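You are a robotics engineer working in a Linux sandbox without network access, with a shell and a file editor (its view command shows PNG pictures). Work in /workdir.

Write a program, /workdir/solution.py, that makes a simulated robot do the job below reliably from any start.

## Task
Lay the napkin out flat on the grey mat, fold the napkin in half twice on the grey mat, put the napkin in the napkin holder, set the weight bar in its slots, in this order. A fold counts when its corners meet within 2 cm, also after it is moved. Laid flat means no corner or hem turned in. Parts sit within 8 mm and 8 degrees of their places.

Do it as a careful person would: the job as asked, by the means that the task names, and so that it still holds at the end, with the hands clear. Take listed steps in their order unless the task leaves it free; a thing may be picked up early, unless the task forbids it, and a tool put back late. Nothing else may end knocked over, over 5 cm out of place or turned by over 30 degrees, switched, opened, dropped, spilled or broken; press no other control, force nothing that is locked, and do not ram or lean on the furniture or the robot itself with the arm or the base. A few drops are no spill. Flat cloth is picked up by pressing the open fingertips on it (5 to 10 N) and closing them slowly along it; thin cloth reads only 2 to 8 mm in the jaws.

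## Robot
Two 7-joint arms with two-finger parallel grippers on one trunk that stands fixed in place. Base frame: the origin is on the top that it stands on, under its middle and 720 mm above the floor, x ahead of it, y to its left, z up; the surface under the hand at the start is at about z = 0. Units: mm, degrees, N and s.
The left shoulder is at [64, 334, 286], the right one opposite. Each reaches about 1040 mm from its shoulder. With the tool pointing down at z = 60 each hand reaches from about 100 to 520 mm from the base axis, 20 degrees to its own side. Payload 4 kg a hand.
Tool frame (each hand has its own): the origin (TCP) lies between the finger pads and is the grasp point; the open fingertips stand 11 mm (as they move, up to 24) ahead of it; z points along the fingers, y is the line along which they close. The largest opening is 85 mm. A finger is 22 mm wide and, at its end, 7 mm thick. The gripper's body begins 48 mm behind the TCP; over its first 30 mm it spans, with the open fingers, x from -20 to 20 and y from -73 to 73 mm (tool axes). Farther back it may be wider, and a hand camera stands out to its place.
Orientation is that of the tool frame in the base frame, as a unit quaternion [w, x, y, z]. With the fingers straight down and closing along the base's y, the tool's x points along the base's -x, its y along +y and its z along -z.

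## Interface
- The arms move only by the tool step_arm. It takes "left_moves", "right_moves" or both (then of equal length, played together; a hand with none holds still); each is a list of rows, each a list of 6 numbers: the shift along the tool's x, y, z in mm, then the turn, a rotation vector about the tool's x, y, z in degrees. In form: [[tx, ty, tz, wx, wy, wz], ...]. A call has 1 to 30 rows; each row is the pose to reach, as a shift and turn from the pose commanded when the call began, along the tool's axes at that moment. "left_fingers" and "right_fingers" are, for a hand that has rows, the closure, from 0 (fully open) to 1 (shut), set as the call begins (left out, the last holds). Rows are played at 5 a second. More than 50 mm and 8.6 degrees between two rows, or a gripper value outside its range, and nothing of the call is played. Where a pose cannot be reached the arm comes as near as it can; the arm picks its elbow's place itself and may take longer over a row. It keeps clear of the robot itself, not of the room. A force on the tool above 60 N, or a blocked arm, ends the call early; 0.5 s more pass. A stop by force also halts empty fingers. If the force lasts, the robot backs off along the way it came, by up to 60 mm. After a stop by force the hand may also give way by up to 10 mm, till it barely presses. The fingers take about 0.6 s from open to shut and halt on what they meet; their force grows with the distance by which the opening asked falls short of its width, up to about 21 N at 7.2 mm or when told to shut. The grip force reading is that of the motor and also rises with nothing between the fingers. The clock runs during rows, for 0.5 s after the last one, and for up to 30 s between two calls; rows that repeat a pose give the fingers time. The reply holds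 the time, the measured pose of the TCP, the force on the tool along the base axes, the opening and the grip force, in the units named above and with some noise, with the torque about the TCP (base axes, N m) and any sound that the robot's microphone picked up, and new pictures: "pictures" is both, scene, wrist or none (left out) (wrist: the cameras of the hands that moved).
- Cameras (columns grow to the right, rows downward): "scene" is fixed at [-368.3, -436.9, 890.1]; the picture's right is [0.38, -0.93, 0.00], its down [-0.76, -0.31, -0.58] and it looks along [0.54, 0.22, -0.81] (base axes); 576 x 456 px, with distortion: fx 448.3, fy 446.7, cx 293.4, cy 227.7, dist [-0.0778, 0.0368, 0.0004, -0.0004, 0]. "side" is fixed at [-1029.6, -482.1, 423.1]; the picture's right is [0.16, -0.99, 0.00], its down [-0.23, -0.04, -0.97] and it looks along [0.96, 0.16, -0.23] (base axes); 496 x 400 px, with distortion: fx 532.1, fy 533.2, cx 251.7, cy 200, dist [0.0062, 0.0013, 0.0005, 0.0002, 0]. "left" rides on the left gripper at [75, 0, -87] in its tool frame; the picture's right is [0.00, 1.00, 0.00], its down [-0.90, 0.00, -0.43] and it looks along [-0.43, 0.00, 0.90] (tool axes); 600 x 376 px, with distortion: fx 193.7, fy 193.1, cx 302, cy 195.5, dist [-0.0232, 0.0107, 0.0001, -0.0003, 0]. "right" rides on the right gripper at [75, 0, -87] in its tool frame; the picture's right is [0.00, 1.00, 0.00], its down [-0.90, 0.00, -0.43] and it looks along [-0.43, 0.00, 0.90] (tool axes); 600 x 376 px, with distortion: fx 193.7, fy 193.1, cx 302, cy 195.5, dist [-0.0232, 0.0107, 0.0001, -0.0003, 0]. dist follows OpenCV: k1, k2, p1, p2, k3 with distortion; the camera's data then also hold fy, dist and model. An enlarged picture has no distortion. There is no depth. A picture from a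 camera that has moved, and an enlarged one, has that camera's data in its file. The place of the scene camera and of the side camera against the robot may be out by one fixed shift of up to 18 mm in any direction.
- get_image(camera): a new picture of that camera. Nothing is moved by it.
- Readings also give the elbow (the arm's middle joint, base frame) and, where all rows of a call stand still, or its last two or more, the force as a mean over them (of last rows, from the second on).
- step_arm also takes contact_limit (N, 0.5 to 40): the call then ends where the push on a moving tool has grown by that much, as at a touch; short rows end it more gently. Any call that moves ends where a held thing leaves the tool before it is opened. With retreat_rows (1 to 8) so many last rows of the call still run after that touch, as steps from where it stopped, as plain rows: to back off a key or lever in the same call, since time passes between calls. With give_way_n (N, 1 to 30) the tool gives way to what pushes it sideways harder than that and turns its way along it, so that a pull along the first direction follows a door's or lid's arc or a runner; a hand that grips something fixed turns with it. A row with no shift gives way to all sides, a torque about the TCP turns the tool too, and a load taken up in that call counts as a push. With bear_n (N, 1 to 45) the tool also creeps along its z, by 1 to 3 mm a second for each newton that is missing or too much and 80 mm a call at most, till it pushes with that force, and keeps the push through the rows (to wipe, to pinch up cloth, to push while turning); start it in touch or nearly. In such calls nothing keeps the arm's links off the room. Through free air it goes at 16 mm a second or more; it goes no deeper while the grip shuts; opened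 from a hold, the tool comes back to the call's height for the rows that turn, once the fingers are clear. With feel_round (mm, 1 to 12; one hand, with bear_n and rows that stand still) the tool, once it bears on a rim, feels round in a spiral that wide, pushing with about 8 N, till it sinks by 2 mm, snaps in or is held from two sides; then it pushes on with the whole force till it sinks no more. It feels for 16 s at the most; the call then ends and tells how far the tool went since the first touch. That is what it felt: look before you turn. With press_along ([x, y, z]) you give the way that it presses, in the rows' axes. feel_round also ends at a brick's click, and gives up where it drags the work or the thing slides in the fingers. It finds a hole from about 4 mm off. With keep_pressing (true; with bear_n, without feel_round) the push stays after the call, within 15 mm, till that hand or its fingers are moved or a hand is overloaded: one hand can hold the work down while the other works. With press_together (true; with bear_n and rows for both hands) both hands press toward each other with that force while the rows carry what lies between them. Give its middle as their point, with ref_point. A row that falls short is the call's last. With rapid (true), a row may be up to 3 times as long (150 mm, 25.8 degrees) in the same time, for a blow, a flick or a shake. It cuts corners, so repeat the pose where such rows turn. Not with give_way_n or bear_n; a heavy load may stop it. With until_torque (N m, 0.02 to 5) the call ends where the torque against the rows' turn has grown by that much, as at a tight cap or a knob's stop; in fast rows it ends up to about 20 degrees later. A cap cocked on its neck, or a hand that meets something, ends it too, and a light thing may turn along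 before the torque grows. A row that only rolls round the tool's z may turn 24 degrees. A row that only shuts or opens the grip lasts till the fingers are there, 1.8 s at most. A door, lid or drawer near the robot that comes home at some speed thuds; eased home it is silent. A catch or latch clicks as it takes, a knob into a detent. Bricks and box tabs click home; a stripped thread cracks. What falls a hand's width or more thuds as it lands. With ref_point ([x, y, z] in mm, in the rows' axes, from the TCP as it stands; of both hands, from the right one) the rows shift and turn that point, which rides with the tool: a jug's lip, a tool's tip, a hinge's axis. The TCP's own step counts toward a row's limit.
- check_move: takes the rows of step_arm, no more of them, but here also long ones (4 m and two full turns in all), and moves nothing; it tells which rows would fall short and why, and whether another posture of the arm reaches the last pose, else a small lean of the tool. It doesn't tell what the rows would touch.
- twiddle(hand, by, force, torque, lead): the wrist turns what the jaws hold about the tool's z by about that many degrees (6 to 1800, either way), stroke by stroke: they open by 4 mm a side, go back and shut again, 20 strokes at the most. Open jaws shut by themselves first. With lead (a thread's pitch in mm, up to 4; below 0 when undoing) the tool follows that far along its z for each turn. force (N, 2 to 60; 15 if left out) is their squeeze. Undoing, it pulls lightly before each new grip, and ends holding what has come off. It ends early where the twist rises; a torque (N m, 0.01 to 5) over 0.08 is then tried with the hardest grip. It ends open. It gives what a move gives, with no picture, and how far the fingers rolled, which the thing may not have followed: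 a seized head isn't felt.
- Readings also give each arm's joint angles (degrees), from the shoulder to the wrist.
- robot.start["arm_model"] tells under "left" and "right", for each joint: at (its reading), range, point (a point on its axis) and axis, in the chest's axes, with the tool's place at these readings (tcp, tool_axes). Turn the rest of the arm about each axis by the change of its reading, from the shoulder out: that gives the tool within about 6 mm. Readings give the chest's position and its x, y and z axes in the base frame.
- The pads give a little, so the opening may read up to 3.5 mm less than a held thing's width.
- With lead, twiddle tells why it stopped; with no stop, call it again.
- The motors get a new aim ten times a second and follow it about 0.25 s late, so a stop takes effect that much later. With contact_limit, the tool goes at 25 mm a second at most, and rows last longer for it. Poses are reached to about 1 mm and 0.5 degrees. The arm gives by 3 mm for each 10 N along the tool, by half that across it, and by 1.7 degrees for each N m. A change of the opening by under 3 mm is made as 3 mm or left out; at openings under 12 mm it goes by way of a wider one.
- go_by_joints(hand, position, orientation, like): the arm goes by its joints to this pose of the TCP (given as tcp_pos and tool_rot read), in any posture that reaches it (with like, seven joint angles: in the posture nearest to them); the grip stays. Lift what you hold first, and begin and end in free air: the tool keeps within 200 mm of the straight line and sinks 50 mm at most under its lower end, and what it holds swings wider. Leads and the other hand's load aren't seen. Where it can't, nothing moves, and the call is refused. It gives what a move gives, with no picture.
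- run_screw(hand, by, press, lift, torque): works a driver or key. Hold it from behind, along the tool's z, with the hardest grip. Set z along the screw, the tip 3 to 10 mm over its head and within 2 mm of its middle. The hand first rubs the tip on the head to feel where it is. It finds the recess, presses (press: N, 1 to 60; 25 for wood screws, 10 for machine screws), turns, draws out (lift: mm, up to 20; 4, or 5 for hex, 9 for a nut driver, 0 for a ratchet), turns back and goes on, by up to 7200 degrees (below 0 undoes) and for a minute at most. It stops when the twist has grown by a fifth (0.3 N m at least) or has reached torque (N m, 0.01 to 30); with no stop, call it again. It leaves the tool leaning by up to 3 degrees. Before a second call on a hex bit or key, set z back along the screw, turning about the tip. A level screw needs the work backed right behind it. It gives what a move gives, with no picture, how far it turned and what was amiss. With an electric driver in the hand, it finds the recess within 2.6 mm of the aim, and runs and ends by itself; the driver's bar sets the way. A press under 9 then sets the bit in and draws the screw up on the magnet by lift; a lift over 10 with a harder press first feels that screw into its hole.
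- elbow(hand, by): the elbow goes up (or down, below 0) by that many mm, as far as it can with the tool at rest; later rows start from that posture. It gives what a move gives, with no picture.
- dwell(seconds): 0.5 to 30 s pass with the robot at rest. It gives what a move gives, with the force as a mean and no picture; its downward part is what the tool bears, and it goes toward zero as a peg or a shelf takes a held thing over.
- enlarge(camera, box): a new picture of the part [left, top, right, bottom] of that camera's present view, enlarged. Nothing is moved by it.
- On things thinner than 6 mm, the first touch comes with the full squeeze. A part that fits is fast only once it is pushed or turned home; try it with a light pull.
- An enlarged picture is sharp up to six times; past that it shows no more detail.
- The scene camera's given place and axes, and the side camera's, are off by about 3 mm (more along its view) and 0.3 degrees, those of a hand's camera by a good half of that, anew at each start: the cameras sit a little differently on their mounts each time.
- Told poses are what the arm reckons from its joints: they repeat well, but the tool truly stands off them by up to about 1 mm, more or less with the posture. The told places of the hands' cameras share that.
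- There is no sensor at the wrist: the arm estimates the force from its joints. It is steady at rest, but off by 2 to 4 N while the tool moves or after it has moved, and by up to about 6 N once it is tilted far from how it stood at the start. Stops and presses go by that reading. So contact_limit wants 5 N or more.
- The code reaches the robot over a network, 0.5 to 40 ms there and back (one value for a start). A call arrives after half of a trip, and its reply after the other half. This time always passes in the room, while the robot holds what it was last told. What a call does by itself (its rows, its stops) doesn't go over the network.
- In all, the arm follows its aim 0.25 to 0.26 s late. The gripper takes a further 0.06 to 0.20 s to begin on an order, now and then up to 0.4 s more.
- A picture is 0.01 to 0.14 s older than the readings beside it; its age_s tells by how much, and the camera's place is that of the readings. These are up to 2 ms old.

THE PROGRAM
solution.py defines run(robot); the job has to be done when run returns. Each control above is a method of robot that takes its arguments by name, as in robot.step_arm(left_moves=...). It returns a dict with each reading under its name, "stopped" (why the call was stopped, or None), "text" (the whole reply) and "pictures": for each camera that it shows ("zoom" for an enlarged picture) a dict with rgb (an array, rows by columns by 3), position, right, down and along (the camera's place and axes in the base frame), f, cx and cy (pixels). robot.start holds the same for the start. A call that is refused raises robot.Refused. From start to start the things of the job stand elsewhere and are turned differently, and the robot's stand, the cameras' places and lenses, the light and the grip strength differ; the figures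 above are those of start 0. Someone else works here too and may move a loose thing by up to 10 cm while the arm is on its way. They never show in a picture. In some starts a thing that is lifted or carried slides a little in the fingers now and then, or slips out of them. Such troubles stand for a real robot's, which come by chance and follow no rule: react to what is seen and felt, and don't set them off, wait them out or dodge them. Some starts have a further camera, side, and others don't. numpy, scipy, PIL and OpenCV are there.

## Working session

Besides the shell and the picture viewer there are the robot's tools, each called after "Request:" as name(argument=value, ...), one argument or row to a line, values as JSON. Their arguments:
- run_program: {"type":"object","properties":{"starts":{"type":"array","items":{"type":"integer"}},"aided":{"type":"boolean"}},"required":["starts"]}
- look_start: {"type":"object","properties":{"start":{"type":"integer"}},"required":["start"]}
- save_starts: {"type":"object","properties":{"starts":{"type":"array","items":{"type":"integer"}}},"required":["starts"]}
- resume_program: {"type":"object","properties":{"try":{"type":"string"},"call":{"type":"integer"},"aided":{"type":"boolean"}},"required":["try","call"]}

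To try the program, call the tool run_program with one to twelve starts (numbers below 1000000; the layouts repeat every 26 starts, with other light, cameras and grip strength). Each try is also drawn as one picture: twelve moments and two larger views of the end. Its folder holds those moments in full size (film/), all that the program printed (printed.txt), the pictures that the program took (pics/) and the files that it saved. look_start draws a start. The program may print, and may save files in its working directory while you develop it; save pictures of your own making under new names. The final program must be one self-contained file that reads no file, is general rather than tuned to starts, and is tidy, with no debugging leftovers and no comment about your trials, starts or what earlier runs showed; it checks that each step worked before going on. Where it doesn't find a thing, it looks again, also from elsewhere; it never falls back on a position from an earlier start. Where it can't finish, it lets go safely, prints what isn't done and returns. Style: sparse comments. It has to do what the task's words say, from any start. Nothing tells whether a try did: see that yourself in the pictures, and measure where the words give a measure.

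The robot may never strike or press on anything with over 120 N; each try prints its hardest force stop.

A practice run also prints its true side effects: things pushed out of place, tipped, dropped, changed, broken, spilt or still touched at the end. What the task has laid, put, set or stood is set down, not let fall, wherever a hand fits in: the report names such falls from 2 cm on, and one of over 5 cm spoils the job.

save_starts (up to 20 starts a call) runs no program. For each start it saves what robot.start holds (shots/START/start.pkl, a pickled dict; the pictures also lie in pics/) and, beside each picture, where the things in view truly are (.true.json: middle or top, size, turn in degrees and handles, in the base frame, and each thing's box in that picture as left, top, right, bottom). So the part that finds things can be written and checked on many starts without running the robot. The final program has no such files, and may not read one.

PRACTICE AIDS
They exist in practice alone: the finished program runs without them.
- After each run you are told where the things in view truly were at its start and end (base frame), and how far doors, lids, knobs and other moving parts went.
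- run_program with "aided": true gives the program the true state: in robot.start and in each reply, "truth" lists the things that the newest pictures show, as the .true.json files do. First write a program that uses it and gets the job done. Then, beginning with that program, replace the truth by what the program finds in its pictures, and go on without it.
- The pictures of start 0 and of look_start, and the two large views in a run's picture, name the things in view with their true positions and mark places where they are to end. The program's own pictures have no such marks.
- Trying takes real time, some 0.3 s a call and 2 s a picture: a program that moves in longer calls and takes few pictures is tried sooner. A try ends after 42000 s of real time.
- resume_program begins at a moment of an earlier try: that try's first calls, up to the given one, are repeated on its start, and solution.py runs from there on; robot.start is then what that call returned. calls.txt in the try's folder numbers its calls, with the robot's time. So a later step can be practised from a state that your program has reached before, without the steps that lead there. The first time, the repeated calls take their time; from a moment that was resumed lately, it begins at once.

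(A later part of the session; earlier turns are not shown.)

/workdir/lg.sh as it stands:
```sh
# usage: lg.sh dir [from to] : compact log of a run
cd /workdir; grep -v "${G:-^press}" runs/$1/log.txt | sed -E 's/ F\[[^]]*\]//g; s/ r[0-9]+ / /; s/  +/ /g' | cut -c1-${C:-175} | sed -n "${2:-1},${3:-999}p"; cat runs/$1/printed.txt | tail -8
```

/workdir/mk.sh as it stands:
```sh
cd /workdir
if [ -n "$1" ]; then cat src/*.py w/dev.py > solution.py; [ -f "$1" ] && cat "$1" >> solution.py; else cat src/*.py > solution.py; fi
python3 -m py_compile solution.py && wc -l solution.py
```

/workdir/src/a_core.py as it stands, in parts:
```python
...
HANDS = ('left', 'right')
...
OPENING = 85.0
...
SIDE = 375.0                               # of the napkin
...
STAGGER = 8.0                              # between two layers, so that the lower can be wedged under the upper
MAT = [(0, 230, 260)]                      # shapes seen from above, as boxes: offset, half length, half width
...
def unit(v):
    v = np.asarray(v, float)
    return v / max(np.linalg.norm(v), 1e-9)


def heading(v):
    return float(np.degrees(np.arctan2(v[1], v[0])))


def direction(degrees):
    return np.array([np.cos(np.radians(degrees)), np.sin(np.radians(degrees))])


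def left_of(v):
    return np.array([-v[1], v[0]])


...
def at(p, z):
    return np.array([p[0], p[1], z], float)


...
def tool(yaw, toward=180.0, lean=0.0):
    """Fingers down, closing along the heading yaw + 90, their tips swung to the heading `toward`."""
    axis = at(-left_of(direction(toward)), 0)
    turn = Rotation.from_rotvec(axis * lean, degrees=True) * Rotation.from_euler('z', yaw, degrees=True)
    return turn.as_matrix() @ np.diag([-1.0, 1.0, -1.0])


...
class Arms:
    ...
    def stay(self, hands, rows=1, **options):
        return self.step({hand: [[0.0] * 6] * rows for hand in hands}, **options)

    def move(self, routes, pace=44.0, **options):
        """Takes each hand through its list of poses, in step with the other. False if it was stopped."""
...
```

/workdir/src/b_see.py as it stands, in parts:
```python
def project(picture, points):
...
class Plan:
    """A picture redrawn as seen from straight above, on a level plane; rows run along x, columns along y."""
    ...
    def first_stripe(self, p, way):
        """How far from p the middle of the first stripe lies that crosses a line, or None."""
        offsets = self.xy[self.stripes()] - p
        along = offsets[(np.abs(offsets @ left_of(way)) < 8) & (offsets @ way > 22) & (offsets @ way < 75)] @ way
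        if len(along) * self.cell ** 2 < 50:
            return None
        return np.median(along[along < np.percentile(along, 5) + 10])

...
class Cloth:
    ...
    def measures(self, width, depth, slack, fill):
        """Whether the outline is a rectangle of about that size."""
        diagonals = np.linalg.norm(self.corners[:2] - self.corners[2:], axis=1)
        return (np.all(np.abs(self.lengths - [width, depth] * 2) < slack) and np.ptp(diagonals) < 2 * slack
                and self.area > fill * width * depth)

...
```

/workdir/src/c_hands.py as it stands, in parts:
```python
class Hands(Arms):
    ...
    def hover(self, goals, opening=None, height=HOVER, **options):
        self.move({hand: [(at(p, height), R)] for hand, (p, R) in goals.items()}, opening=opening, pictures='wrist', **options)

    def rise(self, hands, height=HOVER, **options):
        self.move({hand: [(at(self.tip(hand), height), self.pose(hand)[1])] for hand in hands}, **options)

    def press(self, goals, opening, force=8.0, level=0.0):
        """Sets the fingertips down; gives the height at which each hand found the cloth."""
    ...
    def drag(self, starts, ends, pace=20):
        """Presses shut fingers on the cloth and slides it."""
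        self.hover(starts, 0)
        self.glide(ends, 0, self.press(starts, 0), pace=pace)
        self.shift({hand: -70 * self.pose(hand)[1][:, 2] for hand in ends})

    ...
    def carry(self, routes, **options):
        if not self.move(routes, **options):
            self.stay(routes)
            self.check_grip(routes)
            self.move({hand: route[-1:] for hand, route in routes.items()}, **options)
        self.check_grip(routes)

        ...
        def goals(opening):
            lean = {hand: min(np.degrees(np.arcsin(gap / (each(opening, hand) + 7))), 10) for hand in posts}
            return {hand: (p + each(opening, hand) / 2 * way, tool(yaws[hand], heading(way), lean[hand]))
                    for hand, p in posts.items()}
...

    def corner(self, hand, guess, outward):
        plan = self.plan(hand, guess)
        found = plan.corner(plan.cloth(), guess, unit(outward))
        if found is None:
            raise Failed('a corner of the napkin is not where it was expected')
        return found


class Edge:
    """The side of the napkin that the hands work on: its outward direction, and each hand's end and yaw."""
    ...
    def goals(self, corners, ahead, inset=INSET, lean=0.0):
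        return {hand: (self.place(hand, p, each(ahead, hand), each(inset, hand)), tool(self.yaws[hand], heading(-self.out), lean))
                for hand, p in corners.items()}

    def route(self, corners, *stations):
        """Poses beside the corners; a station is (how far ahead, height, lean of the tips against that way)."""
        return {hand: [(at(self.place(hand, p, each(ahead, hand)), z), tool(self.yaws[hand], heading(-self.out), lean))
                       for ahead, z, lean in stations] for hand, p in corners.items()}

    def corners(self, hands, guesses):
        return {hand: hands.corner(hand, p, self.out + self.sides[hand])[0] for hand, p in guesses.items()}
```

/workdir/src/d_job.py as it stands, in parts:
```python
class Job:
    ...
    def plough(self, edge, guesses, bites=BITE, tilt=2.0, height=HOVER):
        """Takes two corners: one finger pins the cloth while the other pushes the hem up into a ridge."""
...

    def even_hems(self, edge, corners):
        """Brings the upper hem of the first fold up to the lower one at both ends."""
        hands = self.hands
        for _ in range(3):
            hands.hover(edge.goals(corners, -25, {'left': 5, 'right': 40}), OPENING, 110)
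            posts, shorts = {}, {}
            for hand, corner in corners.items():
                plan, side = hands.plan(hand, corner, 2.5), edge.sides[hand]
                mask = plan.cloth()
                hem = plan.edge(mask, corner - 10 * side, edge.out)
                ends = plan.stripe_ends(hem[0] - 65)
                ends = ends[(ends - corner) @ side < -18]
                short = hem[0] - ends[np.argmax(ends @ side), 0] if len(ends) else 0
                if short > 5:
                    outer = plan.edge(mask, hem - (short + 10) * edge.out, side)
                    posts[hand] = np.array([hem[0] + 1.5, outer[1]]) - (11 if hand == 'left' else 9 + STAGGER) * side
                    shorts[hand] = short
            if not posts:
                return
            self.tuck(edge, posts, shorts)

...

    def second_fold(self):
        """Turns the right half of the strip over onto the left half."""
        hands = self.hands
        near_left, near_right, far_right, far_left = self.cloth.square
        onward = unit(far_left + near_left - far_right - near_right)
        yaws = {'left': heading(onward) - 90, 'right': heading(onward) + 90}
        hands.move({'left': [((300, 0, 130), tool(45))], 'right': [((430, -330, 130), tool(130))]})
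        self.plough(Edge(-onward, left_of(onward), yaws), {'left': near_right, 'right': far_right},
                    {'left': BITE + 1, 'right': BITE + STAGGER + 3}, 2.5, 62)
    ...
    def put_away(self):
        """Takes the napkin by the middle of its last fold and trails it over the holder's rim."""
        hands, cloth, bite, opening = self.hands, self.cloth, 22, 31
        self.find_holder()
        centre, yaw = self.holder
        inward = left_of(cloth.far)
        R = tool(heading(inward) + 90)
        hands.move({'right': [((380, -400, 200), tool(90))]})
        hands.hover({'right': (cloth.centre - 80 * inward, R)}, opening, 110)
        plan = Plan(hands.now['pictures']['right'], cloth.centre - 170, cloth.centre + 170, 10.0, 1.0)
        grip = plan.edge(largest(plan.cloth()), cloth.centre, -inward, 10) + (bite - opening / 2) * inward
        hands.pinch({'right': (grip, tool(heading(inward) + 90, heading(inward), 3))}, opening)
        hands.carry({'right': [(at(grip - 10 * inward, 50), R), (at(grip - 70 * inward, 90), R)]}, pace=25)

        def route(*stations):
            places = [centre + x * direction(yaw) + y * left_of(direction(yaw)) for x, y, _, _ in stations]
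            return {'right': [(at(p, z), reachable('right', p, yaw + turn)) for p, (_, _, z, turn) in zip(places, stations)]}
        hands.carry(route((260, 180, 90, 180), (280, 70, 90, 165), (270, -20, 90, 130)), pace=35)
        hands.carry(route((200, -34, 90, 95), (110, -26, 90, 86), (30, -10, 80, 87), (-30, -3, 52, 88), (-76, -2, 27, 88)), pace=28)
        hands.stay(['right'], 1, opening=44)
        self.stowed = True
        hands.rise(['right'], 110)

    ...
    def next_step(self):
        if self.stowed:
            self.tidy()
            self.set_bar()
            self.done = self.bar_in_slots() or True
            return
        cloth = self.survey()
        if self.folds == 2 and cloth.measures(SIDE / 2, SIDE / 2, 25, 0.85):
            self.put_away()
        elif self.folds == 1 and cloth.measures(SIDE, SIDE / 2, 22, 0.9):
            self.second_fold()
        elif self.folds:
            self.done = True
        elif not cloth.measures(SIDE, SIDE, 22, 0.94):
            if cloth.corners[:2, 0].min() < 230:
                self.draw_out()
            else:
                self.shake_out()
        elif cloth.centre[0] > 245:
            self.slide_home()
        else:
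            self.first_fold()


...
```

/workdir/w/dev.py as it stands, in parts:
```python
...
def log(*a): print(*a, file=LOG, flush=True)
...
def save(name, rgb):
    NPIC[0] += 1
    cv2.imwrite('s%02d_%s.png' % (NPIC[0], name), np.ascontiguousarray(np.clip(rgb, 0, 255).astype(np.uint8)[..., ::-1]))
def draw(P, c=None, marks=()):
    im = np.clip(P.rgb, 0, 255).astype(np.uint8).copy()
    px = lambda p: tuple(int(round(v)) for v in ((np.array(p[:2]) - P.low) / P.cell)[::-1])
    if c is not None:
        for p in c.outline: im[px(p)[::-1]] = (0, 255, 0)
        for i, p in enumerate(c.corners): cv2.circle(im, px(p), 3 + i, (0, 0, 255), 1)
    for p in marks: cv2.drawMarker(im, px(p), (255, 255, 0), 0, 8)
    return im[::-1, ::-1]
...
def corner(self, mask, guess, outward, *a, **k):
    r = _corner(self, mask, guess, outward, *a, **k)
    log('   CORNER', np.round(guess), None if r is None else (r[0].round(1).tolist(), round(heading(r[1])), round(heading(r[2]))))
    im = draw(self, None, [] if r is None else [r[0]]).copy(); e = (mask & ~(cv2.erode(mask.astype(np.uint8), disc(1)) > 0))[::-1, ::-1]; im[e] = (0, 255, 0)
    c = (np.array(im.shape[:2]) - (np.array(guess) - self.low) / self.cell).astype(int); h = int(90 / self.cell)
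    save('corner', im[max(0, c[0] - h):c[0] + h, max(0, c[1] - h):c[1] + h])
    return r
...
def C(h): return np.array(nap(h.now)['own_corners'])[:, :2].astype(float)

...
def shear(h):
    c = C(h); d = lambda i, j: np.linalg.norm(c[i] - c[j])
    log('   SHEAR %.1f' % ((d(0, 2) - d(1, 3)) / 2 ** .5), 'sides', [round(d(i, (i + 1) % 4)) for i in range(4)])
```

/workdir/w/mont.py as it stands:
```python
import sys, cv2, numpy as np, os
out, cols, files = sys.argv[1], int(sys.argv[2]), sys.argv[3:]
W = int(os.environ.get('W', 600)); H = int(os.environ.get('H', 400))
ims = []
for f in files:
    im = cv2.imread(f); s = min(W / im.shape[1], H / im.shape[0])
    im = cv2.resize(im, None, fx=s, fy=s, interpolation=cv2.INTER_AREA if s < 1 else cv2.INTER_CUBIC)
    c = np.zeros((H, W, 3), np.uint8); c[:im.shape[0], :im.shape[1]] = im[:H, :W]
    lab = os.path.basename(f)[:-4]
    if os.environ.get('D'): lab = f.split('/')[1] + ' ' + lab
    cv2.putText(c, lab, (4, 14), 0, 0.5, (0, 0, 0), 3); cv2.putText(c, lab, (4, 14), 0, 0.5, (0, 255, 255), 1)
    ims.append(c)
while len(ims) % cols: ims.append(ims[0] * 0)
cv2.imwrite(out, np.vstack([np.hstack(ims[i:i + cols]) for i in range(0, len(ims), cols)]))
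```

View /workdir/w/m0.png

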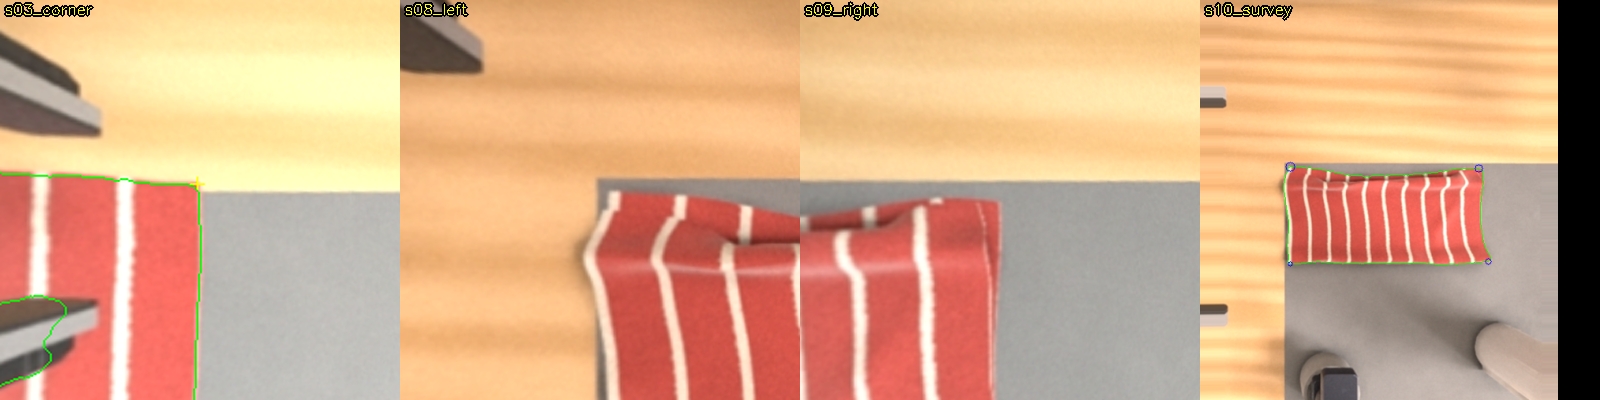

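```bash
cd /workdir
python3 - <<'E'
def sub(path, a, b, n=1):
    s = open(path).read(); assert a in s, a; open(path, 'w').write(s.replace(a, b, n))
D = 'src/d_job.py'
s = open(D).read()
a, b = s.index("    def even_hems"), s.index("    def second_fold")
s = s[:a] + '''    def skew(self):
        """Stretches one diagonal, so that the first fold falls with its upper layer a little to the left."""
        hands, corners = self.hands, self.cloth.square
        excess = np.linalg.norm(corners[0] - corners[2]) - np.linalg.norm(corners[1] - corners[3])
        way = unit(corners[3] - corners[1])
        pin, start = (corners[1] + 30 * way, tool(0, 222, 34)), corners[3] - 22 * way
        hands.drag({'left': (start, tool(45)), 'right': pin},
                   {'left': (start + np.clip(20 + 0.64 * excess, 0, 30) * way, tool(45)), 'right': pin}, pace=4)

    def first_fold(self):
        """Hangs the napkin by its far corners, lays the near half down turned over and the far half on top of it."""
        hands, cloth = self.hands, self.cloth
        self.stripe = self.plan.first_stripe(cloth.square[1:3].mean(0), left_of(cloth.far))
        self.skew()
        span = self.plough(Edge(cloth.far, left_of(cloth.far), dict.fromkeys(HANDS, heading(cloth.far) + 90)),
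                           {'left': cloth.square[3] + 10, 'right': cloth.square[2] + 10})
        half = np.clip(span, SIDE - 3, SIDE + 3) / 2
        edge = Edge(direction(0), direction(90), dict.fromkeys(HANDS, 90))
        hem = np.array([self.mat[0] + MAT[0][1] - 12, -107])
        corners = {hand: hem + side * half for hand, side in edge.sides.items()}
        hands.carry(edge.route(corners, (-8, 170, 0), (-8, 300, 0), (27, 372, 0)), pace=35)
        hands.carry(edge.route(corners, (2, 337, 0), (-58, 312, 0), (-148, 232, 12), (-238, 140, 24)), pace=28)
        hands.carry(edge.route(corners, (-178, 150, 12), (-118, 110, 0)), pace=28, pictures='wrist')
        for station, options in (((-78, 62, 0), {'pictures': 'wrist'}), ((-42, 39, 0), {})):
            corners = {hand: hands.corner(hand, p, edge.out + edge.sides[hand], 5.0)[0] for hand, p in corners.items()}
            middle = (corners['left'][1] + corners['right'][1]) / 2 + STAGGER
            aims = {hand: np.array([p[0], middle]) + half * edge.sides[hand] for hand, p in corners.items()}
            hands.carry(edge.route(aims, station), pace=22, **options)
        hands.stay(HANDS, 1, opening=50)
        self.folds = 1
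        hands.move({hand: [(at(p, 50), R)] for hand, (p, R) in edge.goals(aims, -22, 10).items()})
        hands.stay(HANDS, 1, opening=0)
        hands.press(edge.goals(aims, -22, 10), 0, 6.0, 2.0)
        hands.rise(HANDS)
        self.check_hems(edge, corners)

    def check_hems(self, edge, corners):
        pass

''' + s[b:]
s = s.replace("        elif self.folds == 1 and cloth.measures(SIDE, SIDE / 2, 22, 0.9):", "        elif self.folds == 1 and cloth.measures(SIDE, SIDE / 2, 24, 0.88):")
s = s.replace("(-30, -3, 52, 88), (-76, -2, 27, 88)", "(-30, -2, 52, 87), (-81, 0, 27, 87)")
open(D, 'w').write(s)
Cc = 'src/c_hands.py'
sub(Cc, """    def corner(self, hand, guess, outward):
        plan = self.plan(hand, guess)
""", """    def corner(self, hand, guess, outward, level=1.5):
        plan = self.plan(hand, guess, level)
""")
sub(Cc, """
    def corners(self, hands, guesses):
        return {hand: hands.corner(hand, p, self.out + self.sides[hand])[0] for hand, p in guesses.items()}
""", "")
s = open('w/dev.py').read()
s += '''
def zoom(job, hand, P, half):
    c = job.hands.now['pictures'][hand]
    uv = project(c, [at(np.array(P[:2]) + [i * half, j * half], 2) for i in (1, -1) for j in (1, -1)])
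    lo, hi = np.clip(uv.min(0), 0, [600, 376]).astype(int), np.clip(uv.max(0), 0, [600, 376]).astype(int)
    return job.robot.enlarge(camera=hand, box=[*map(int, lo), *map(int, hi)])['pictures']['zoom']
def check_hems(self, edge, corners):
    self.hands.hover(edge.goals(corners, -15, {'left': 5, 'right': 50}), OPENING, 110)
    for h in HANDS:
        p = corners[h] - 15 * edge.out - 35 * edge.sides[h]
        save(h, draw(Plan(zoom(self, h, p, 60), p - 55, p + 55, 2.5, 0.35)))
    log('   HEMS', {h: corners[h].round(1).tolist() for h in HANDS}, C(self.hands).tolist())
Job.check_hems = check_hems
_skew = Job.skew
def skew_(self):
    shear(self.hands); _skew(self); shear(self.hands)
Job.skew = skew_
'''
open('w/dev.py', 'w').write(s)
E
cat > w/e1.py <<'E'
Job.put_away = lambda self: setattr(self, 'done', True)
E
sh mk.sh w/e1.py
```

```text
954 solution.py
```

Request:
run_program(
  starts=[1,2,3,4],
  aided=true,
)

```text
start 1: the program ran to its end; ended at 92 s after 65 calls; force stops 0; side effects: none; picture: runs/114_start1/film.png
truly, at the start (base frame, mm): napkin middle [239.0, -159.0, 11.0], its own corners [[129.0, 10.0, 8.0], [87.0, -256.0, 1.0], [210.0, -273.0, 13.0], [341.0, -21.0, 1.0]], 53% lying open; grey mat top [182.0, -180.0, 0.0], turned -90.0 degrees; napkin holder top [100.0, -580.0, 4.0], turned -90.0 degrees; weight bar middle [267.0, -630.0, 17.0], turned 90.0 degrees; napkin holder middle [100.0, -580.0, 21.0], turned -90.0 degrees
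truly, at the end (base frame, mm): napkin middle [238.0, -106.0, 1.0], its own corners [[55.0, 95.0, 1.0], [37.0, -278.0, 1.0], [410.0, -305.0, 1.0], [430.0, 73.0, 3.0]], 100% lying open; grey mat top [182.0, -180.0, 0.0], turned -90.0 degrees; napkin holder top [100.0, -580.0, 4.0], turned -90.0 degrees; weight bar middle [267.0, -630.0, 17.0], turned 90.0 degrees; napkin holder middle [100.0, -580.0, 21.0], turned -90.0 degrees; plate rack leaflet middle [404.0, 120.0, -172.0], turned -90.0 degrees; fittings case leaflet middle [404.0, -480.0, -172.0], turned -90.0 degrees
row 1 steps farther than a row can; nothing moved
row 1 steps farther than a row can; nothing moved
row 1 steps farther than a row can; nothing moved

start 2: the program ran to its end; ended at 85 s after 66 calls; force stops 0; side effects: none; picture: runs/114_start2/film.png
truly, at the start (base frame, mm): napkin middle [209.0, -63.0, 10.0], its own corners [[65.0, 79.0, 1.0], [72.0, -196.0, 1.0], [211.0, -198.0, 12.0], [352.0, 112.0, 24.0]], 56% lying open; grey mat top [182.0, -180.0, 0.0], turned -90.0 degrees; napkin holder top [100.0, -580.0, 4.0], turned -90.0 degrees; weight bar middle [273.0, -563.0, 17.0], turned -83.0 degrees; napkin holder middle [100.0, -580.0, 21.0], turned -90.0 degrees
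truly, at the end (base frame, mm): napkin middle [239.0, -106.0, 1.0], its own corners [[60.0, 99.0, 1.0], [41.0, -272.0, 1.0], [407.0, -305.0, 1.0], [435.0, 72.0, 2.0]], 100% lying open; grey mat top [182.0, -180.0, 0.0], turned -90.0 degrees; napkin holder top [100.0, -580.0, 4.0], turned -90.0 degrees; weight bar middle [273.0, -563.0, 17.0], turned -83.0 degrees; napkin holder middle [100.0, -580.0, 21.0], turned -90.0 degrees; plate rack leaflet middle [404.0, 120.0, -172.0], turned -90.0 degrees; fittings case leaflet middle [404.0, -480.0, -172.0], turned -90.0 degrees
row 1 steps farther than a row can; nothing moved
row 1 steps farther than a row can; nothing moved
row 1 steps farther than a row can; nothing moved

start 3: the program ran to its end; ended at 89 s after 66 calls; force stops 0; side effects: none; picture: runs/114_start3/film.png
truly, at the start (base frame, mm): napkin middle [221.0, -142.0, 11.0], its own corners [[81.0, -4.0, 1.0], [103.0, -277.0, 1.0], [221.0, -274.0, 2.0], [278.0, 8.0, 2.0]], 53% lying open; napkin holder top [100.0, -580.0, 4.0], turned -90.0 degrees; weight bar middle [293.0, -529.0, 17.0], turned -82.0 degrees
truly, at the end (base frame, mm): napkin middle [240.0, -95.0, 1.0], its own corners [[53.0, 99.0, 1.0], [45.0, -272.0, 1.0], [417.0, -288.0, 1.0], [428.0, 91.0, 1.0]], 99% lying open; grey mat top [182.0, -180.0, 0.0], turned -90.0 degrees; napkin holder top [100.0, -580.0, 4.0], turned -90.0 degrees; weight bar middle [293.0, -529.0, 17.0], turned -82.0 degrees; napkin holder middle [100.0, -580.0, 21.0], turned -90.0 degrees; plate rack leaflet middle [404.0, 120.0, -172.0], turned -90.0 degrees; fittings case leaflet middle [404.0, -480.0, -172.0], turned -90.0 degrees
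row 1 steps farther than a row can; nothing moved
row 1 steps farther than a row can; nothing moved
row 1 steps farther than a row can; nothing moved

start 4: the program ran to its end; ended at 87 s after 65 calls; force stops 0; side effects: none; picture: runs/114_start4/film.png
truly, at the start (base frame, mm): napkin middle [215.0, -120.0, 10.0], its own corners [[74.0, 35.0, 1.0], [73.0, -244.0, 1.0], [212.0, -250.0, 13.0], [299.0, 17.0, 2.0]], 57% lying open; grey mat top [182.0, -180.0, 0.0], turned -90.0 degrees; napkin holder top [100.0, -580.0, 4.0], turned -90.0 degrees; weight bar middle [283.0, -641.0, 17.0], turned 79.0 degrees; napkin holder middle [100.0, -580.0, 21.0], turned -90.0 degrees
truly, at the end (base frame, mm): napkin middle [237.0, -103.0, 1.0], its own corners [[54.0, 95.0, 1.0], [38.0, -277.0, 1.0], [411.0, -298.0, 1.0], [427.0, 78.0, 3.0]], 100% lying open; grey mat top [182.0, -180.0, 0.0], turned -90.0 degrees; napkin holder top [100.0, -580.0, 4.0], turned -90.0 degrees; weight bar middle [283.0, -641.0, 17.0], turned 79.0 degrees; napkin holder middle [100.0, -580.0, 21.0], turned -90.0 degrees; plate rack leaflet middle [404.0, 120.0, -172.0], turned -90.0 degrees; fittings case leaflet middle [404.0, -480.0, -172.0], turned -90.0 degrees
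row 1 steps farther than a row can; nothing moved
row 1 steps farther than a row can; nothing moved
row 1 steps farther than a row can; nothing moved
```

```bash
cd /workdir; for d in $(ls runs | tail -4); do echo == $d; G=xx sh lg.sh $d | grep -E "SHEAR|TRUE folds [12]|LETGO|STOP|TEXT|^first_fold:[12] |^pinch|HEMS|^rise|^second_fold:1 " | cut -c1-150; done; W=250 H=250 python3 w/mont.py w/m0.png 8 $(for d in $(ls runs | tail -4); do ls runs/$d/s*_left.png runs/$d/s*_right.png | head -2; ls runs/$d/s*survey.png | tail -2; done)
```

```text
== 114_start1
pinch:1 t28.4 l[407,149,1] w2.2 r[402,-203,1] w2.2 | [[406,154,1],[403,-211,1],[579,-184,1],[671,150,1]] 0.78 19.0
 SHEAR 5.6 sides [373, 374, 379, 376]
 TEXT right hand out of reach, approached as far as the arm can: row 9 (row 9: the arm would meet the robot's body; short by 36.0 mm and 7.0 degrees)
 TEXT right hand out of reach, approached as far as the arm can: row 1 (row 1: the arm would meet the robot's body; short by 25.0 mm and 5.0 degrees)
 TEXT right hand out of reach, approached as far as the arm can: row 1 (row 1: joint 4 at its end (1 is at the shoulder); short by 0.0 mm and 0.0 degr
 TEXT right hand out of reach, approached as far as the arm can: row 1 (row 1: the arm would meet the robot's body; short by 4.0 mm and 1.0 degrees)
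 LETGO row 1 steps farther than a row can; nothing moved
 SHEAR 5.6 sides [373, 374, 379, 376]
 TEXT right hand out of reach, approached as far as the arm can: row 9 (row 9: the arm would meet the robot's body; short by 37.0 mm and 8.0 degrees)
 TEXT right hand out of reach, approached as far as the arm can: row 1 (row 1: the arm would meet the robot's body; short by 25.0 mm and 5.0 degrees)
 TEXT right hand out of reach, approached as far as the arm can: row 1 (row 1: the arm would meet the robot's body; short by 4.0 mm and 1.0 degrees)
 LETGO row 1 steps farther than a row can; nothing moved
 SHEAR 5.6 sides [373, 374, 379, 376]
 TEXT right hand out of reach, approached as far as the arm can: row 9 (row 9: the arm would meet the robot's body; short by 37.0 mm and 8.0 degrees)
 TEXT right hand out of reach, approached as far as the arm can: row 1 (row 1: the arm would meet the robot's body; short by 25.0 mm and 5.0 degrees)
 TEXT right hand out of reach, approached as far as the arm can: row 1 (row 1: joint 4 at its end (1 is at the shoulder); short by 0.0 mm and 0.0 degr
 TEXT right hand out of reach, approached as far as the arm can: row 1 (row 1: the arm would meet the robot's body; short by 3.0 mm and 1.0 degrees)
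 LETGO row 1 steps farther than a row can; nothing moved
== 114_start2
pinch:1 t25.2 l[320,59,1] w2.0 r[386,-178,1] w2.0 | [[318,65,1],[385,-180,1],[575,-202,3],[617,155,31]] 0.69 31.0
 SHEAR 6.7 sides [371, 367, 378, 376]
 TEXT right hand out of reach, approached as far as the arm can: row 9 (row 9: the arm would meet the robot's body; short by 35.0 mm and 7.0 degrees)
 TEXT right hand out of reach, approached as far as the arm can: row 1 (row 1: the arm would meet the robot's body; short by 25.0 mm and 5.0 degrees)
 TEXT right hand out of reach, approached as far as the arm can: row 1 (row 1: the arm would meet the robot's body; short by 4.0 mm and 1.0 degrees)
 LETGO row 1 steps farther than a row can; nothing moved
 SHEAR 6.7 sides [371, 367, 378, 376]
 TEXT right hand out of reach, approached as far as the arm can: row 9 (row 9: the arm would meet the robot's body; short by 35.0 mm and 7.0 degrees)
 TEXT right hand out of reach, approached as far as the arm can: row 1 (row 1: the arm would meet the robot's body; short by 25.0 mm and 5.0 degrees)
 TEXT right hand out of reach, approached as far as the arm can: row 1 (row 1: the arm would meet the robot's body; short by 4.0 mm and 1.0 degrees)
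 LETGO row 1 steps farther than a row can; nothing moved
 SHEAR 6.7 sides [371, 367, 378, 376]
 TEXT right hand out of reach, approached as far as the arm can: row 9 (row 9: the arm would meet the robot's body; short by 34.0 mm and 7.0 degrees)
 TEXT right hand out of reach, approached as far as the arm can: row 1 (row 1: the arm would meet the robot's body; short by 24.0 mm and 5.0 degrees)
 TEXT right hand out of reach, approached as far as the arm can: row 1 (row 1: the arm would meet the robot's body; short by 4.0 mm and 1.0 degrees)
 LETGO row 1 steps farther than a row can; nothing moved
== 114_start3
pinch:1 t26.3 l[345,91,1] w2.0 r[425,-249,1] w1.6 | [[343,100,1],[426,-252,1],[577,-200,1],[587,150,1]] 0.75 21.0
 SHEAR 2.5 sides [371, 372, 379, 375]
 TEXT right hand out of reach, approached as far as the arm can: row 9 (row 9: the arm would meet the robot's body; short by 32.0 mm and 7.0 degrees)
 TEXT right hand out of reach, approached as far as the arm can: row 1 (row 1: the arm would meet the robot's body; short by 24.0 mm and 4.0 degrees)
 TEXT right hand out of reach, approached as far as the arm can: row 1 (row 1: the arm would meet the robot's body; short by 4.0 mm and 1.0 degrees)
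 LETGO row 1 steps farther than a row can; nothing moved
 SHEAR 2.5 sides [371, 372, 379, 375]
 TEXT right hand out of reach, approached as far as the arm can: row 9 (row 9: the arm would meet the robot's body; short by 32.0 mm and 7.0 degrees)
 TEXT right hand out of reach, approached as far as the arm can: row 1 (row 1: the arm would meet the robot's body; short by 24.0 mm and 4.0 degrees)
 TEXT right hand out of reach, approached as far as the arm can: row 2 (row 2: joint 4 at its end (1 is at the shoulder); short by 0.0 mm and 0.0 degr
 TEXT right hand out of reach, approached as far as the arm can: row 1 (row 1: the arm would meet the robot's body; short by 4.0 mm and 1.0 degrees)
 LETGO row 1 steps farther than a row can; nothing moved
 SHEAR 2.5 sides [371, 372, 379, 375]
 TEXT right hand out of reach, approached as far as the arm can: row 9 (row 9: the arm would meet the robot's body; short by 31.0 mm and 6.0 degrees)
 TEXT right hand out of reach, approached as far as the arm can: row 1 (row 1: the arm would meet the robot's body; short by 24.0 mm and 4.0 degrees)
 TEXT right hand out of reach, approached as far as the arm can: row 1 (row 1: the arm would meet the robot's body; short by 4.0 mm and 1.0 degrees)
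 LETGO row 1 steps farther than a row can; nothing moved
== 114_start4
pinch:1 t25.6 l[327,90,1] w2.0 r[407,-253,1] w2.0 | [[326,96,1],[408,-257,1],[593,-204,9],[588,129,1]] 0.8 18.0
 SHEAR 3.0 sides [372, 374, 376, 373]
 TEXT right hand out of reach, approached as far as the arm can: row 9 (row 9: the arm would meet the robot's body; short by 35.0 mm and 7.0 degrees)
 TEXT right hand out of reach, approached as far as the arm can: row 1 (row 1: the arm would meet the robot's body; short by 25.0 mm and 5.0 degrees)
 TEXT right hand out of reach, approached as far as the arm can: row 2 (row 2: joint 4 at its end (1 is at the shoulder); short by 0.0 mm and 0.0 degr
 TEXT right hand out of reach, approached as far as the arm can: row 1 (row 1: joint 4 at its end (1 is at the shoulder); short by 0.0 mm and 0.0 degr
 TEXT right hand out of reach, approached as far as the arm can: row 1 (row 1: the arm would meet the robot's body; short by 4.0 mm and 1.0 degrees)
 LETGO row 1 steps farther than a row can; nothing moved
 SHEAR 3.0 sides [372, 374, 376, 373]
 TEXT right hand out of reach, approached as far as the arm can: row 9 (row 9: the arm would meet the robot's body; short by 36.0 mm and 7.0 degrees)
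 TEXT right hand out of reach, approached as far as the arm can: row 1 (row 1: the arm would meet the robot's body; short by 25.0 mm and 5.0 degrees)
 TEXT right hand out of reach, approached as far as the arm can: row 1 (row 1: joint 4 at its end (1 is at the shoulder); short by 0.0 mm and 0.0 degr
 TEXT right hand out of reach, approached as far as the arm can: row 1 (row 1: joint 4 at its end (1 is at the shoulder); short by 0.0 mm and 0.0 degr
 TEXT right hand out of reach, approached as far as the arm can: row 1 (row 1: the arm would meet the robot's body; short by 4.0 mm and 1.0 degrees)
 LETGO row 1 steps farther than a row can; nothing moved
 SHEAR 3.0 sides [372, 374, 376, 373]
 TEXT right hand out of reach, approached as far as the arm can: row 9 (row 9: the arm would meet the robot's body; short by 35.0 mm and 7.0 degrees)
 TEXT right hand out of reach, approached as far as the arm can: row 1 (row 1: the arm would meet the robot's body; short by 25.0 mm and 5.0 degrees)
 TEXT right hand out of reach, approached as far as the arm can: row 2 (row 2: joint 4 at its end (1 is at the shoulder); short by 0.0 mm and 0.0 degr
 TEXT right hand out of reach, approached as far as the arm can: row 1 (row 1: joint 4 at its end (1 is at the shoulder); short by 0.0 mm and 0.0 degr
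 TEXT right hand out of reach, approached as far as the arm can: row 1 (row 1: the arm would meet the robot's body; short by 4.0 mm and 1.0 degrees)
 LETGO row 1 steps farther than a row can; nothing movedls: cannot access 'runs/114_start1/s*_left.png': No such file or directory
ls: cannot access 'runs/114_start1/s*_right.png': No such file or directory
ls: cannot access 'runs/114_start2/s*_left.png': No such file or directory
ls: cannot access 'runs/114_start2/s*_right.png': No such file or directory
ls: cannot access 'runs/114_start3/s*_left.png': No such file or directory
ls: cannot access 'runs/114_start3/s*_right.png': No such file or directory
ls: cannot access 'runs/114_start4/s*_left.png': No such file or directory
ls: cannot access 'runs/114_start4/s*_right.png': No such file or directory
```

View /workdir/w/m0.png

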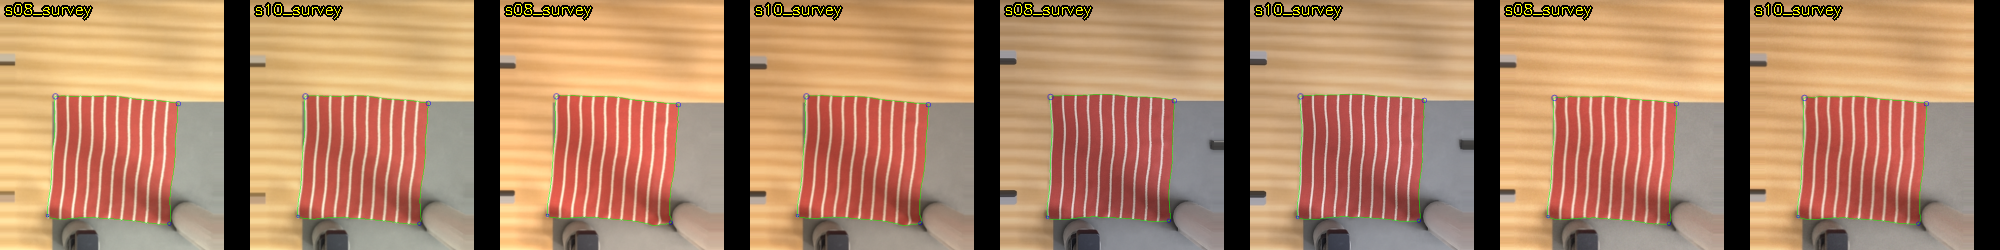

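```bash
cd /workdir && wc -l src/*.py && cat src/a_core.py src/c_hands.py
```

```text
  160 src/a_core.py
  247 src/b_see.py
   96 src/c_hands.py
  312 src/d_job.py
  815 total
"""Lay a napkin flat, fold it twice, put it in its holder and set the weight bar on it."""
from itertools import combinations

import cv2
import numpy as np
from scipy.spatial.transform import Rotation

HANDS = ('left', 'right')
TIP = 24.0                                 # shut fingertips ahead of the TCP
WRIST = 333.0                              # wrist behind the shut fingertips
CAMERA = np.array([75.0, 0.0, -87.0])      # hand camera in the tool frame
OPENING = 85.0
BASES = {'left': np.array([60.0, 330.0]), 'right': np.array([60.0, -330.0])}
BASE_RADIUS = 46.0                         # of the arms' feet and of the trunk's foot
HOVER = 75.0

SIDE = 375.0                               # of the napkin
BITE, INSET = 31.0, 7.5                    # cloth gathered at a corner; fingers' middle from the side hem
STAGGER = 8.0                              # between two layers, so that the lower can be wedged under the upper
MAT = [(0, 230, 260)]                      # shapes seen from above, as boxes: offset, half length, half width
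HOLDER = [(0, 117.5, 117.5)]
BAR = [(-68, 54, 5), (68, 54, 5), (-124.7, 3.3, 14), (124.7, 3.3, 14)]
BAR_END = [(0, 3.3, 14)]
KNOB = [(0, 11, 11)]
RIM, POSTS = 20.0, 42.0                    # heights of the holder


class Failed(Exception):
    pass


def unit(v):
    v = np.asarray(v, float)
    return v / max(np.linalg.norm(v), 1e-9)


def heading(v):
    return float(np.degrees(np.arctan2(v[1], v[0])))


def direction(degrees):
    return np.array([np.cos(np.radians(degrees)), np.sin(np.radians(degrees))])


def left_of(v):
    return np.array([-v[1], v[0]])


def wrap(degrees, low, period=180.0):
    return (degrees - low) % period + low


def at(p, z):
    return np.array([p[0], p[1], z], float)


def each(value, hand):
    return value[hand] if isinstance(value, dict) else value


def tool(yaw, toward=180.0, lean=0.0):
    """Fingers down, closing along the heading yaw + 90, their tips swung to the heading `toward`."""
    axis = at(-left_of(direction(toward)), 0)
    turn = Rotation.from_rotvec(axis * lean, degrees=True) * Rotation.from_euler('z', yaw, degrees=True)
    return turn.as_matrix() @ np.diag([-1.0, 1.0, -1.0])


def slanted(yaw=0.0):
    """The tool leaning so that its camera looks straight down."""
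    return tool(yaw, yaw + 180, 25)


def reachable(hand, p, yaw, free=False):
    """The most upright tool that reaches p; unless free, it leans only about its closing axis."""
    out = np.asarray(p[:2]) - BASES[hand]
    back = unit(out) if free else direction(yaw) * np.sign(direction(yaw) @ out)
    for lean in range(0, 41):
        if np.linalg.norm(out + back * WRIST * np.sin(np.radians(lean))) > 268:
            return tool(yaw, heading(-back), lean)
    return None


def touch_height(R, opening):
    """Height of the shut fingertips' place at which the fingers meet the table."""
    drawn_back = np.interp(opening, [0, 40, 50, 65, 85], [0, 0, 1.5, 5, 12])
    return 11 * abs(R[2, 0]) + (7 + opening / 2) * abs(R[2, 1]) + drawn_back * R[2, 2]


class Arms:
    """Moves the hands; a pose is (place of the shut fingertips, rotation matrix)."""

    def __init__(self, robot):
        self.robot = robot
        self.now = robot.start
        self.shut = dict.fromkeys(HANDS, False)

    def pose(self, hand):
        w, x, y, z = self.now[hand + '_tool_rot']
        R = Rotation.from_quat([x, y, z, w]).as_matrix()
        return np.array(self.now[hand + '_tcp_pos'], float) + TIP * R[:, 2], R

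    def tip(self, hand):
        return self.pose(hand)[0]

    def width(self, hand):
        return self.now[hand + '_grip_width']

    def force(self, hand):
        return np.array(self.now[hand + '_wrist_force'], float)

    def step(self, rows, opening=None, **options):
        for hand, moves in rows.items():
            options[hand + '_moves'] = moves
            if opening is not None:
                options[hand + '_fingers'] = float(1 - each(opening, hand) / OPENING)
                self.shut[hand] = each(opening, hand) == 0
        self.now = self.robot.step_arm(**options)
        stopped = self.now['stopped']
        if stopped and 'held thing' not in stopped and 'contact_limit' not in options:
            raise Failed('an arm was stopped: ' + stopped)
        return not stopped

    def stay(self, hands, rows=1, **options):
        return self.step({hand: [[0.0] * 6] * rows for hand in hands}, **options)

    def move(self, routes, pace=44.0, **options):
        """Takes each hand through its list of poses, in step with the other. False if it was stopped."""
        paths = {hand: [self.pose(hand)] for hand in routes}
        for leg in range(max(map(len, routes.values()))):
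            legs, count = {}, 1
            for hand, route in routes.items():
                p0, R0 = paths[hand][-1]
                p1, R1 = route[min(leg, len(route) - 1)]
                turn = Rotation.from_matrix(R0.T @ R1).as_rotvec()
                legs[hand] = p0, p1 - p0, R0, turn
                count = max(count, np.linalg.norm(p1 - p0) / pace, np.degrees(np.linalg.norm(turn)) / 7.8)
            count = int(np.ceil(count))
            for hand, (p0, shift, R0, turn) in legs.items():
                paths[hand] += [(p0 + shift * k / count, R0 @ Rotation.from_rotvec(turn * k / count).as_matrix())
                                for k in range(1, count + 1)]
        total = len(next(iter(paths.values())))
        for first in range(1, total, 30):
            rows = {hand: self.rows(hand, path[first:first + 30]) for hand, path in paths.items()}
            if not self.step(rows, **options):
                return False
        return True

    def rows(self, hand, path):
        p0, R0 = self.pose(hand)
        return [[*map(float, R0.T @ (p - TIP * R[:, 2] - p0 + TIP * R0[:, 2])),
                 *map(float, Rotation.from_matrix(R0.T @ R).as_rotvec(degrees=True))] for p, R in path]

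    def shift(self, shifts, **options):
        return self.move({hand: [(self.tip(hand) + d, self.pose(hand)[1])] for hand, d in shifts.items()}, **options)


def camera_pose(place, R):
    return np.asarray(place, float) - R @ CAMERA + TIP * R[:, 2], R


class Hands(Arms):
    """What the fingers can do with cloth. Goals map a hand to (place on the table, rotation matrix)."""

    def hover(self, goals, opening=None, height=HOVER, **options):
        self.move({hand: [(at(p, height), R)] for hand, (p, R) in goals.items()}, opening=opening, pictures='wrist', **options)

    def rise(self, hands, height=HOVER, **options):
        self.move({hand: [(at(self.tip(hand), height), self.pose(hand)[1])] for hand in hands}, **options)

    def press(self, goals, opening, force=8.0, level=0.0):
        """Sets the fingertips down; gives the height at which each hand found the cloth."""
        lowest = {hand: touch_height(R, each(opening, hand)) for hand, (_, R) in goals.items()}
        self.move({hand: [(at(p, level + z + lowest[hand]), R) for z in (25, 1.5)] for hand, (p, R) in goals.items()}, pace=25)
        for _ in range(5):
            self.stay(goals, 2, bear_n=force)
            if all(-self.force(hand) @ self.pose(hand)[1][:, 2] > force - 2.5 for hand in goals):
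                break
        return {hand: self.tip(hand)[2] - lowest[hand] for hand in goals}

    def glide(self, goals, opening, floors, **options):
        self.move({hand: [(at(p, floors[hand] + touch_height(R, each(opening, hand))), R)] for hand, (p, R) in goals.items()},
                  opening=opening, **options)

    def drag(self, starts, ends, pace=20):
        """Presses shut fingers on the cloth and slides it."""
        self.hover(starts, 0)
        self.glide(ends, 0, self.press(starts, 0), pace=pace)
        self.shift({hand: -70 * self.pose(hand)[1][:, 2] for hand in ends})

    def pinch(self, goals, opening):
        """Gathers a ridge of cloth in each hand; one that wedges the fingers settles when they let go and shut again."""
        self.press(goals, opening)
        self.stay(goals, 1, bear_n=8.0, opening=0)
        for opening in (24, 32, 40):
            wedged = [hand for hand in goals if self.width(hand) > 5.5]
            if wedged:
                self.stay(wedged, 1, opening=opening)
                self.stay(wedged, 1, opening=0)
        self.check_grip(goals)

    def holds(self, hand):
        return self.shut[hand] and self.width(hand) > 0.6

    def check_grip(self, hands):
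        if not all(self.holds(hand) for hand in hands):
            raise Failed('the fingers are empty')

    def carry(self, routes, **options):
        if not self.move(routes, **options):
            self.stay(routes)
            self.check_grip(routes)
            self.move({hand: route[-1:] for hand, route in routes.items()}, **options)
        self.check_grip(routes)

    def one_finger(self, posts, way, yaws, openings, gap, level=0.0):
        """One finger of each hand stands at its post, pressing, while the other moves just above the table."""
        def goals(opening):
            lean = {hand: min(np.degrees(np.arcsin(gap / (each(opening, hand) + 7))), 10) for hand in posts}
            return {hand: (p + each(opening, hand) / 2 * way, tool(yaws[hand], heading(way), lean[hand]))
                    for hand, p in posts.items()}
        self.move({hand: [(at(p, 45), R)] for hand, (p, R) in goals(openings[0]).items()}, opening=openings[0])
        floors = self.press(goals(openings[0]), openings[0], 7.0, level)
        for opening in openings[1:]:
            self.glide(goals(opening), opening, floors)

    def plan(self, hand, middle, level=1.5, reach=110):
        """The surroundings of a point in the hand's newest picture."""
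        return Plan(self.now['pictures'][hand], middle - reach, middle + reach, level, 0.75, fingers=True)

    def corner(self, hand, guess, outward, level=1.5):
        plan = self.plan(hand, guess, level)
        found = plan.corner(plan.cloth(), guess, unit(outward))
        if found is None:
            raise Failed('a corner of the napkin is not where it was expected')
        return found


class Edge:
    """The side of the napkin that the hands work on: its outward direction, and each hand's end and yaw."""

    def __init__(self, out, left, yaws):
        self.out, self.sides, self.yaws = out, {'left': left, 'right': -left}, yaws

    def place(self, hand, corner, ahead, inset=INSET):
        return corner + ahead * self.out - inset * self.sides[hand]

    def goals(self, corners, ahead, inset=INSET, lean=0.0):
        return {hand: (self.place(hand, p, each(ahead, hand), each(inset, hand)), tool(self.yaws[hand], heading(-self.out), lean))
                for hand, p in corners.items()}

    def route(self, corners, *stations):
        """Poses beside the corners; a station is (how far ahead, height, lean of the tips against that way)."""
        return {hand: [(at(self.place(hand, p, each(ahead, hand)), z), tool(self.yaws[hand], heading(-self.out), lean))
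                       for ahead, z, lean in stations] for hand, p in corners.items()}
```

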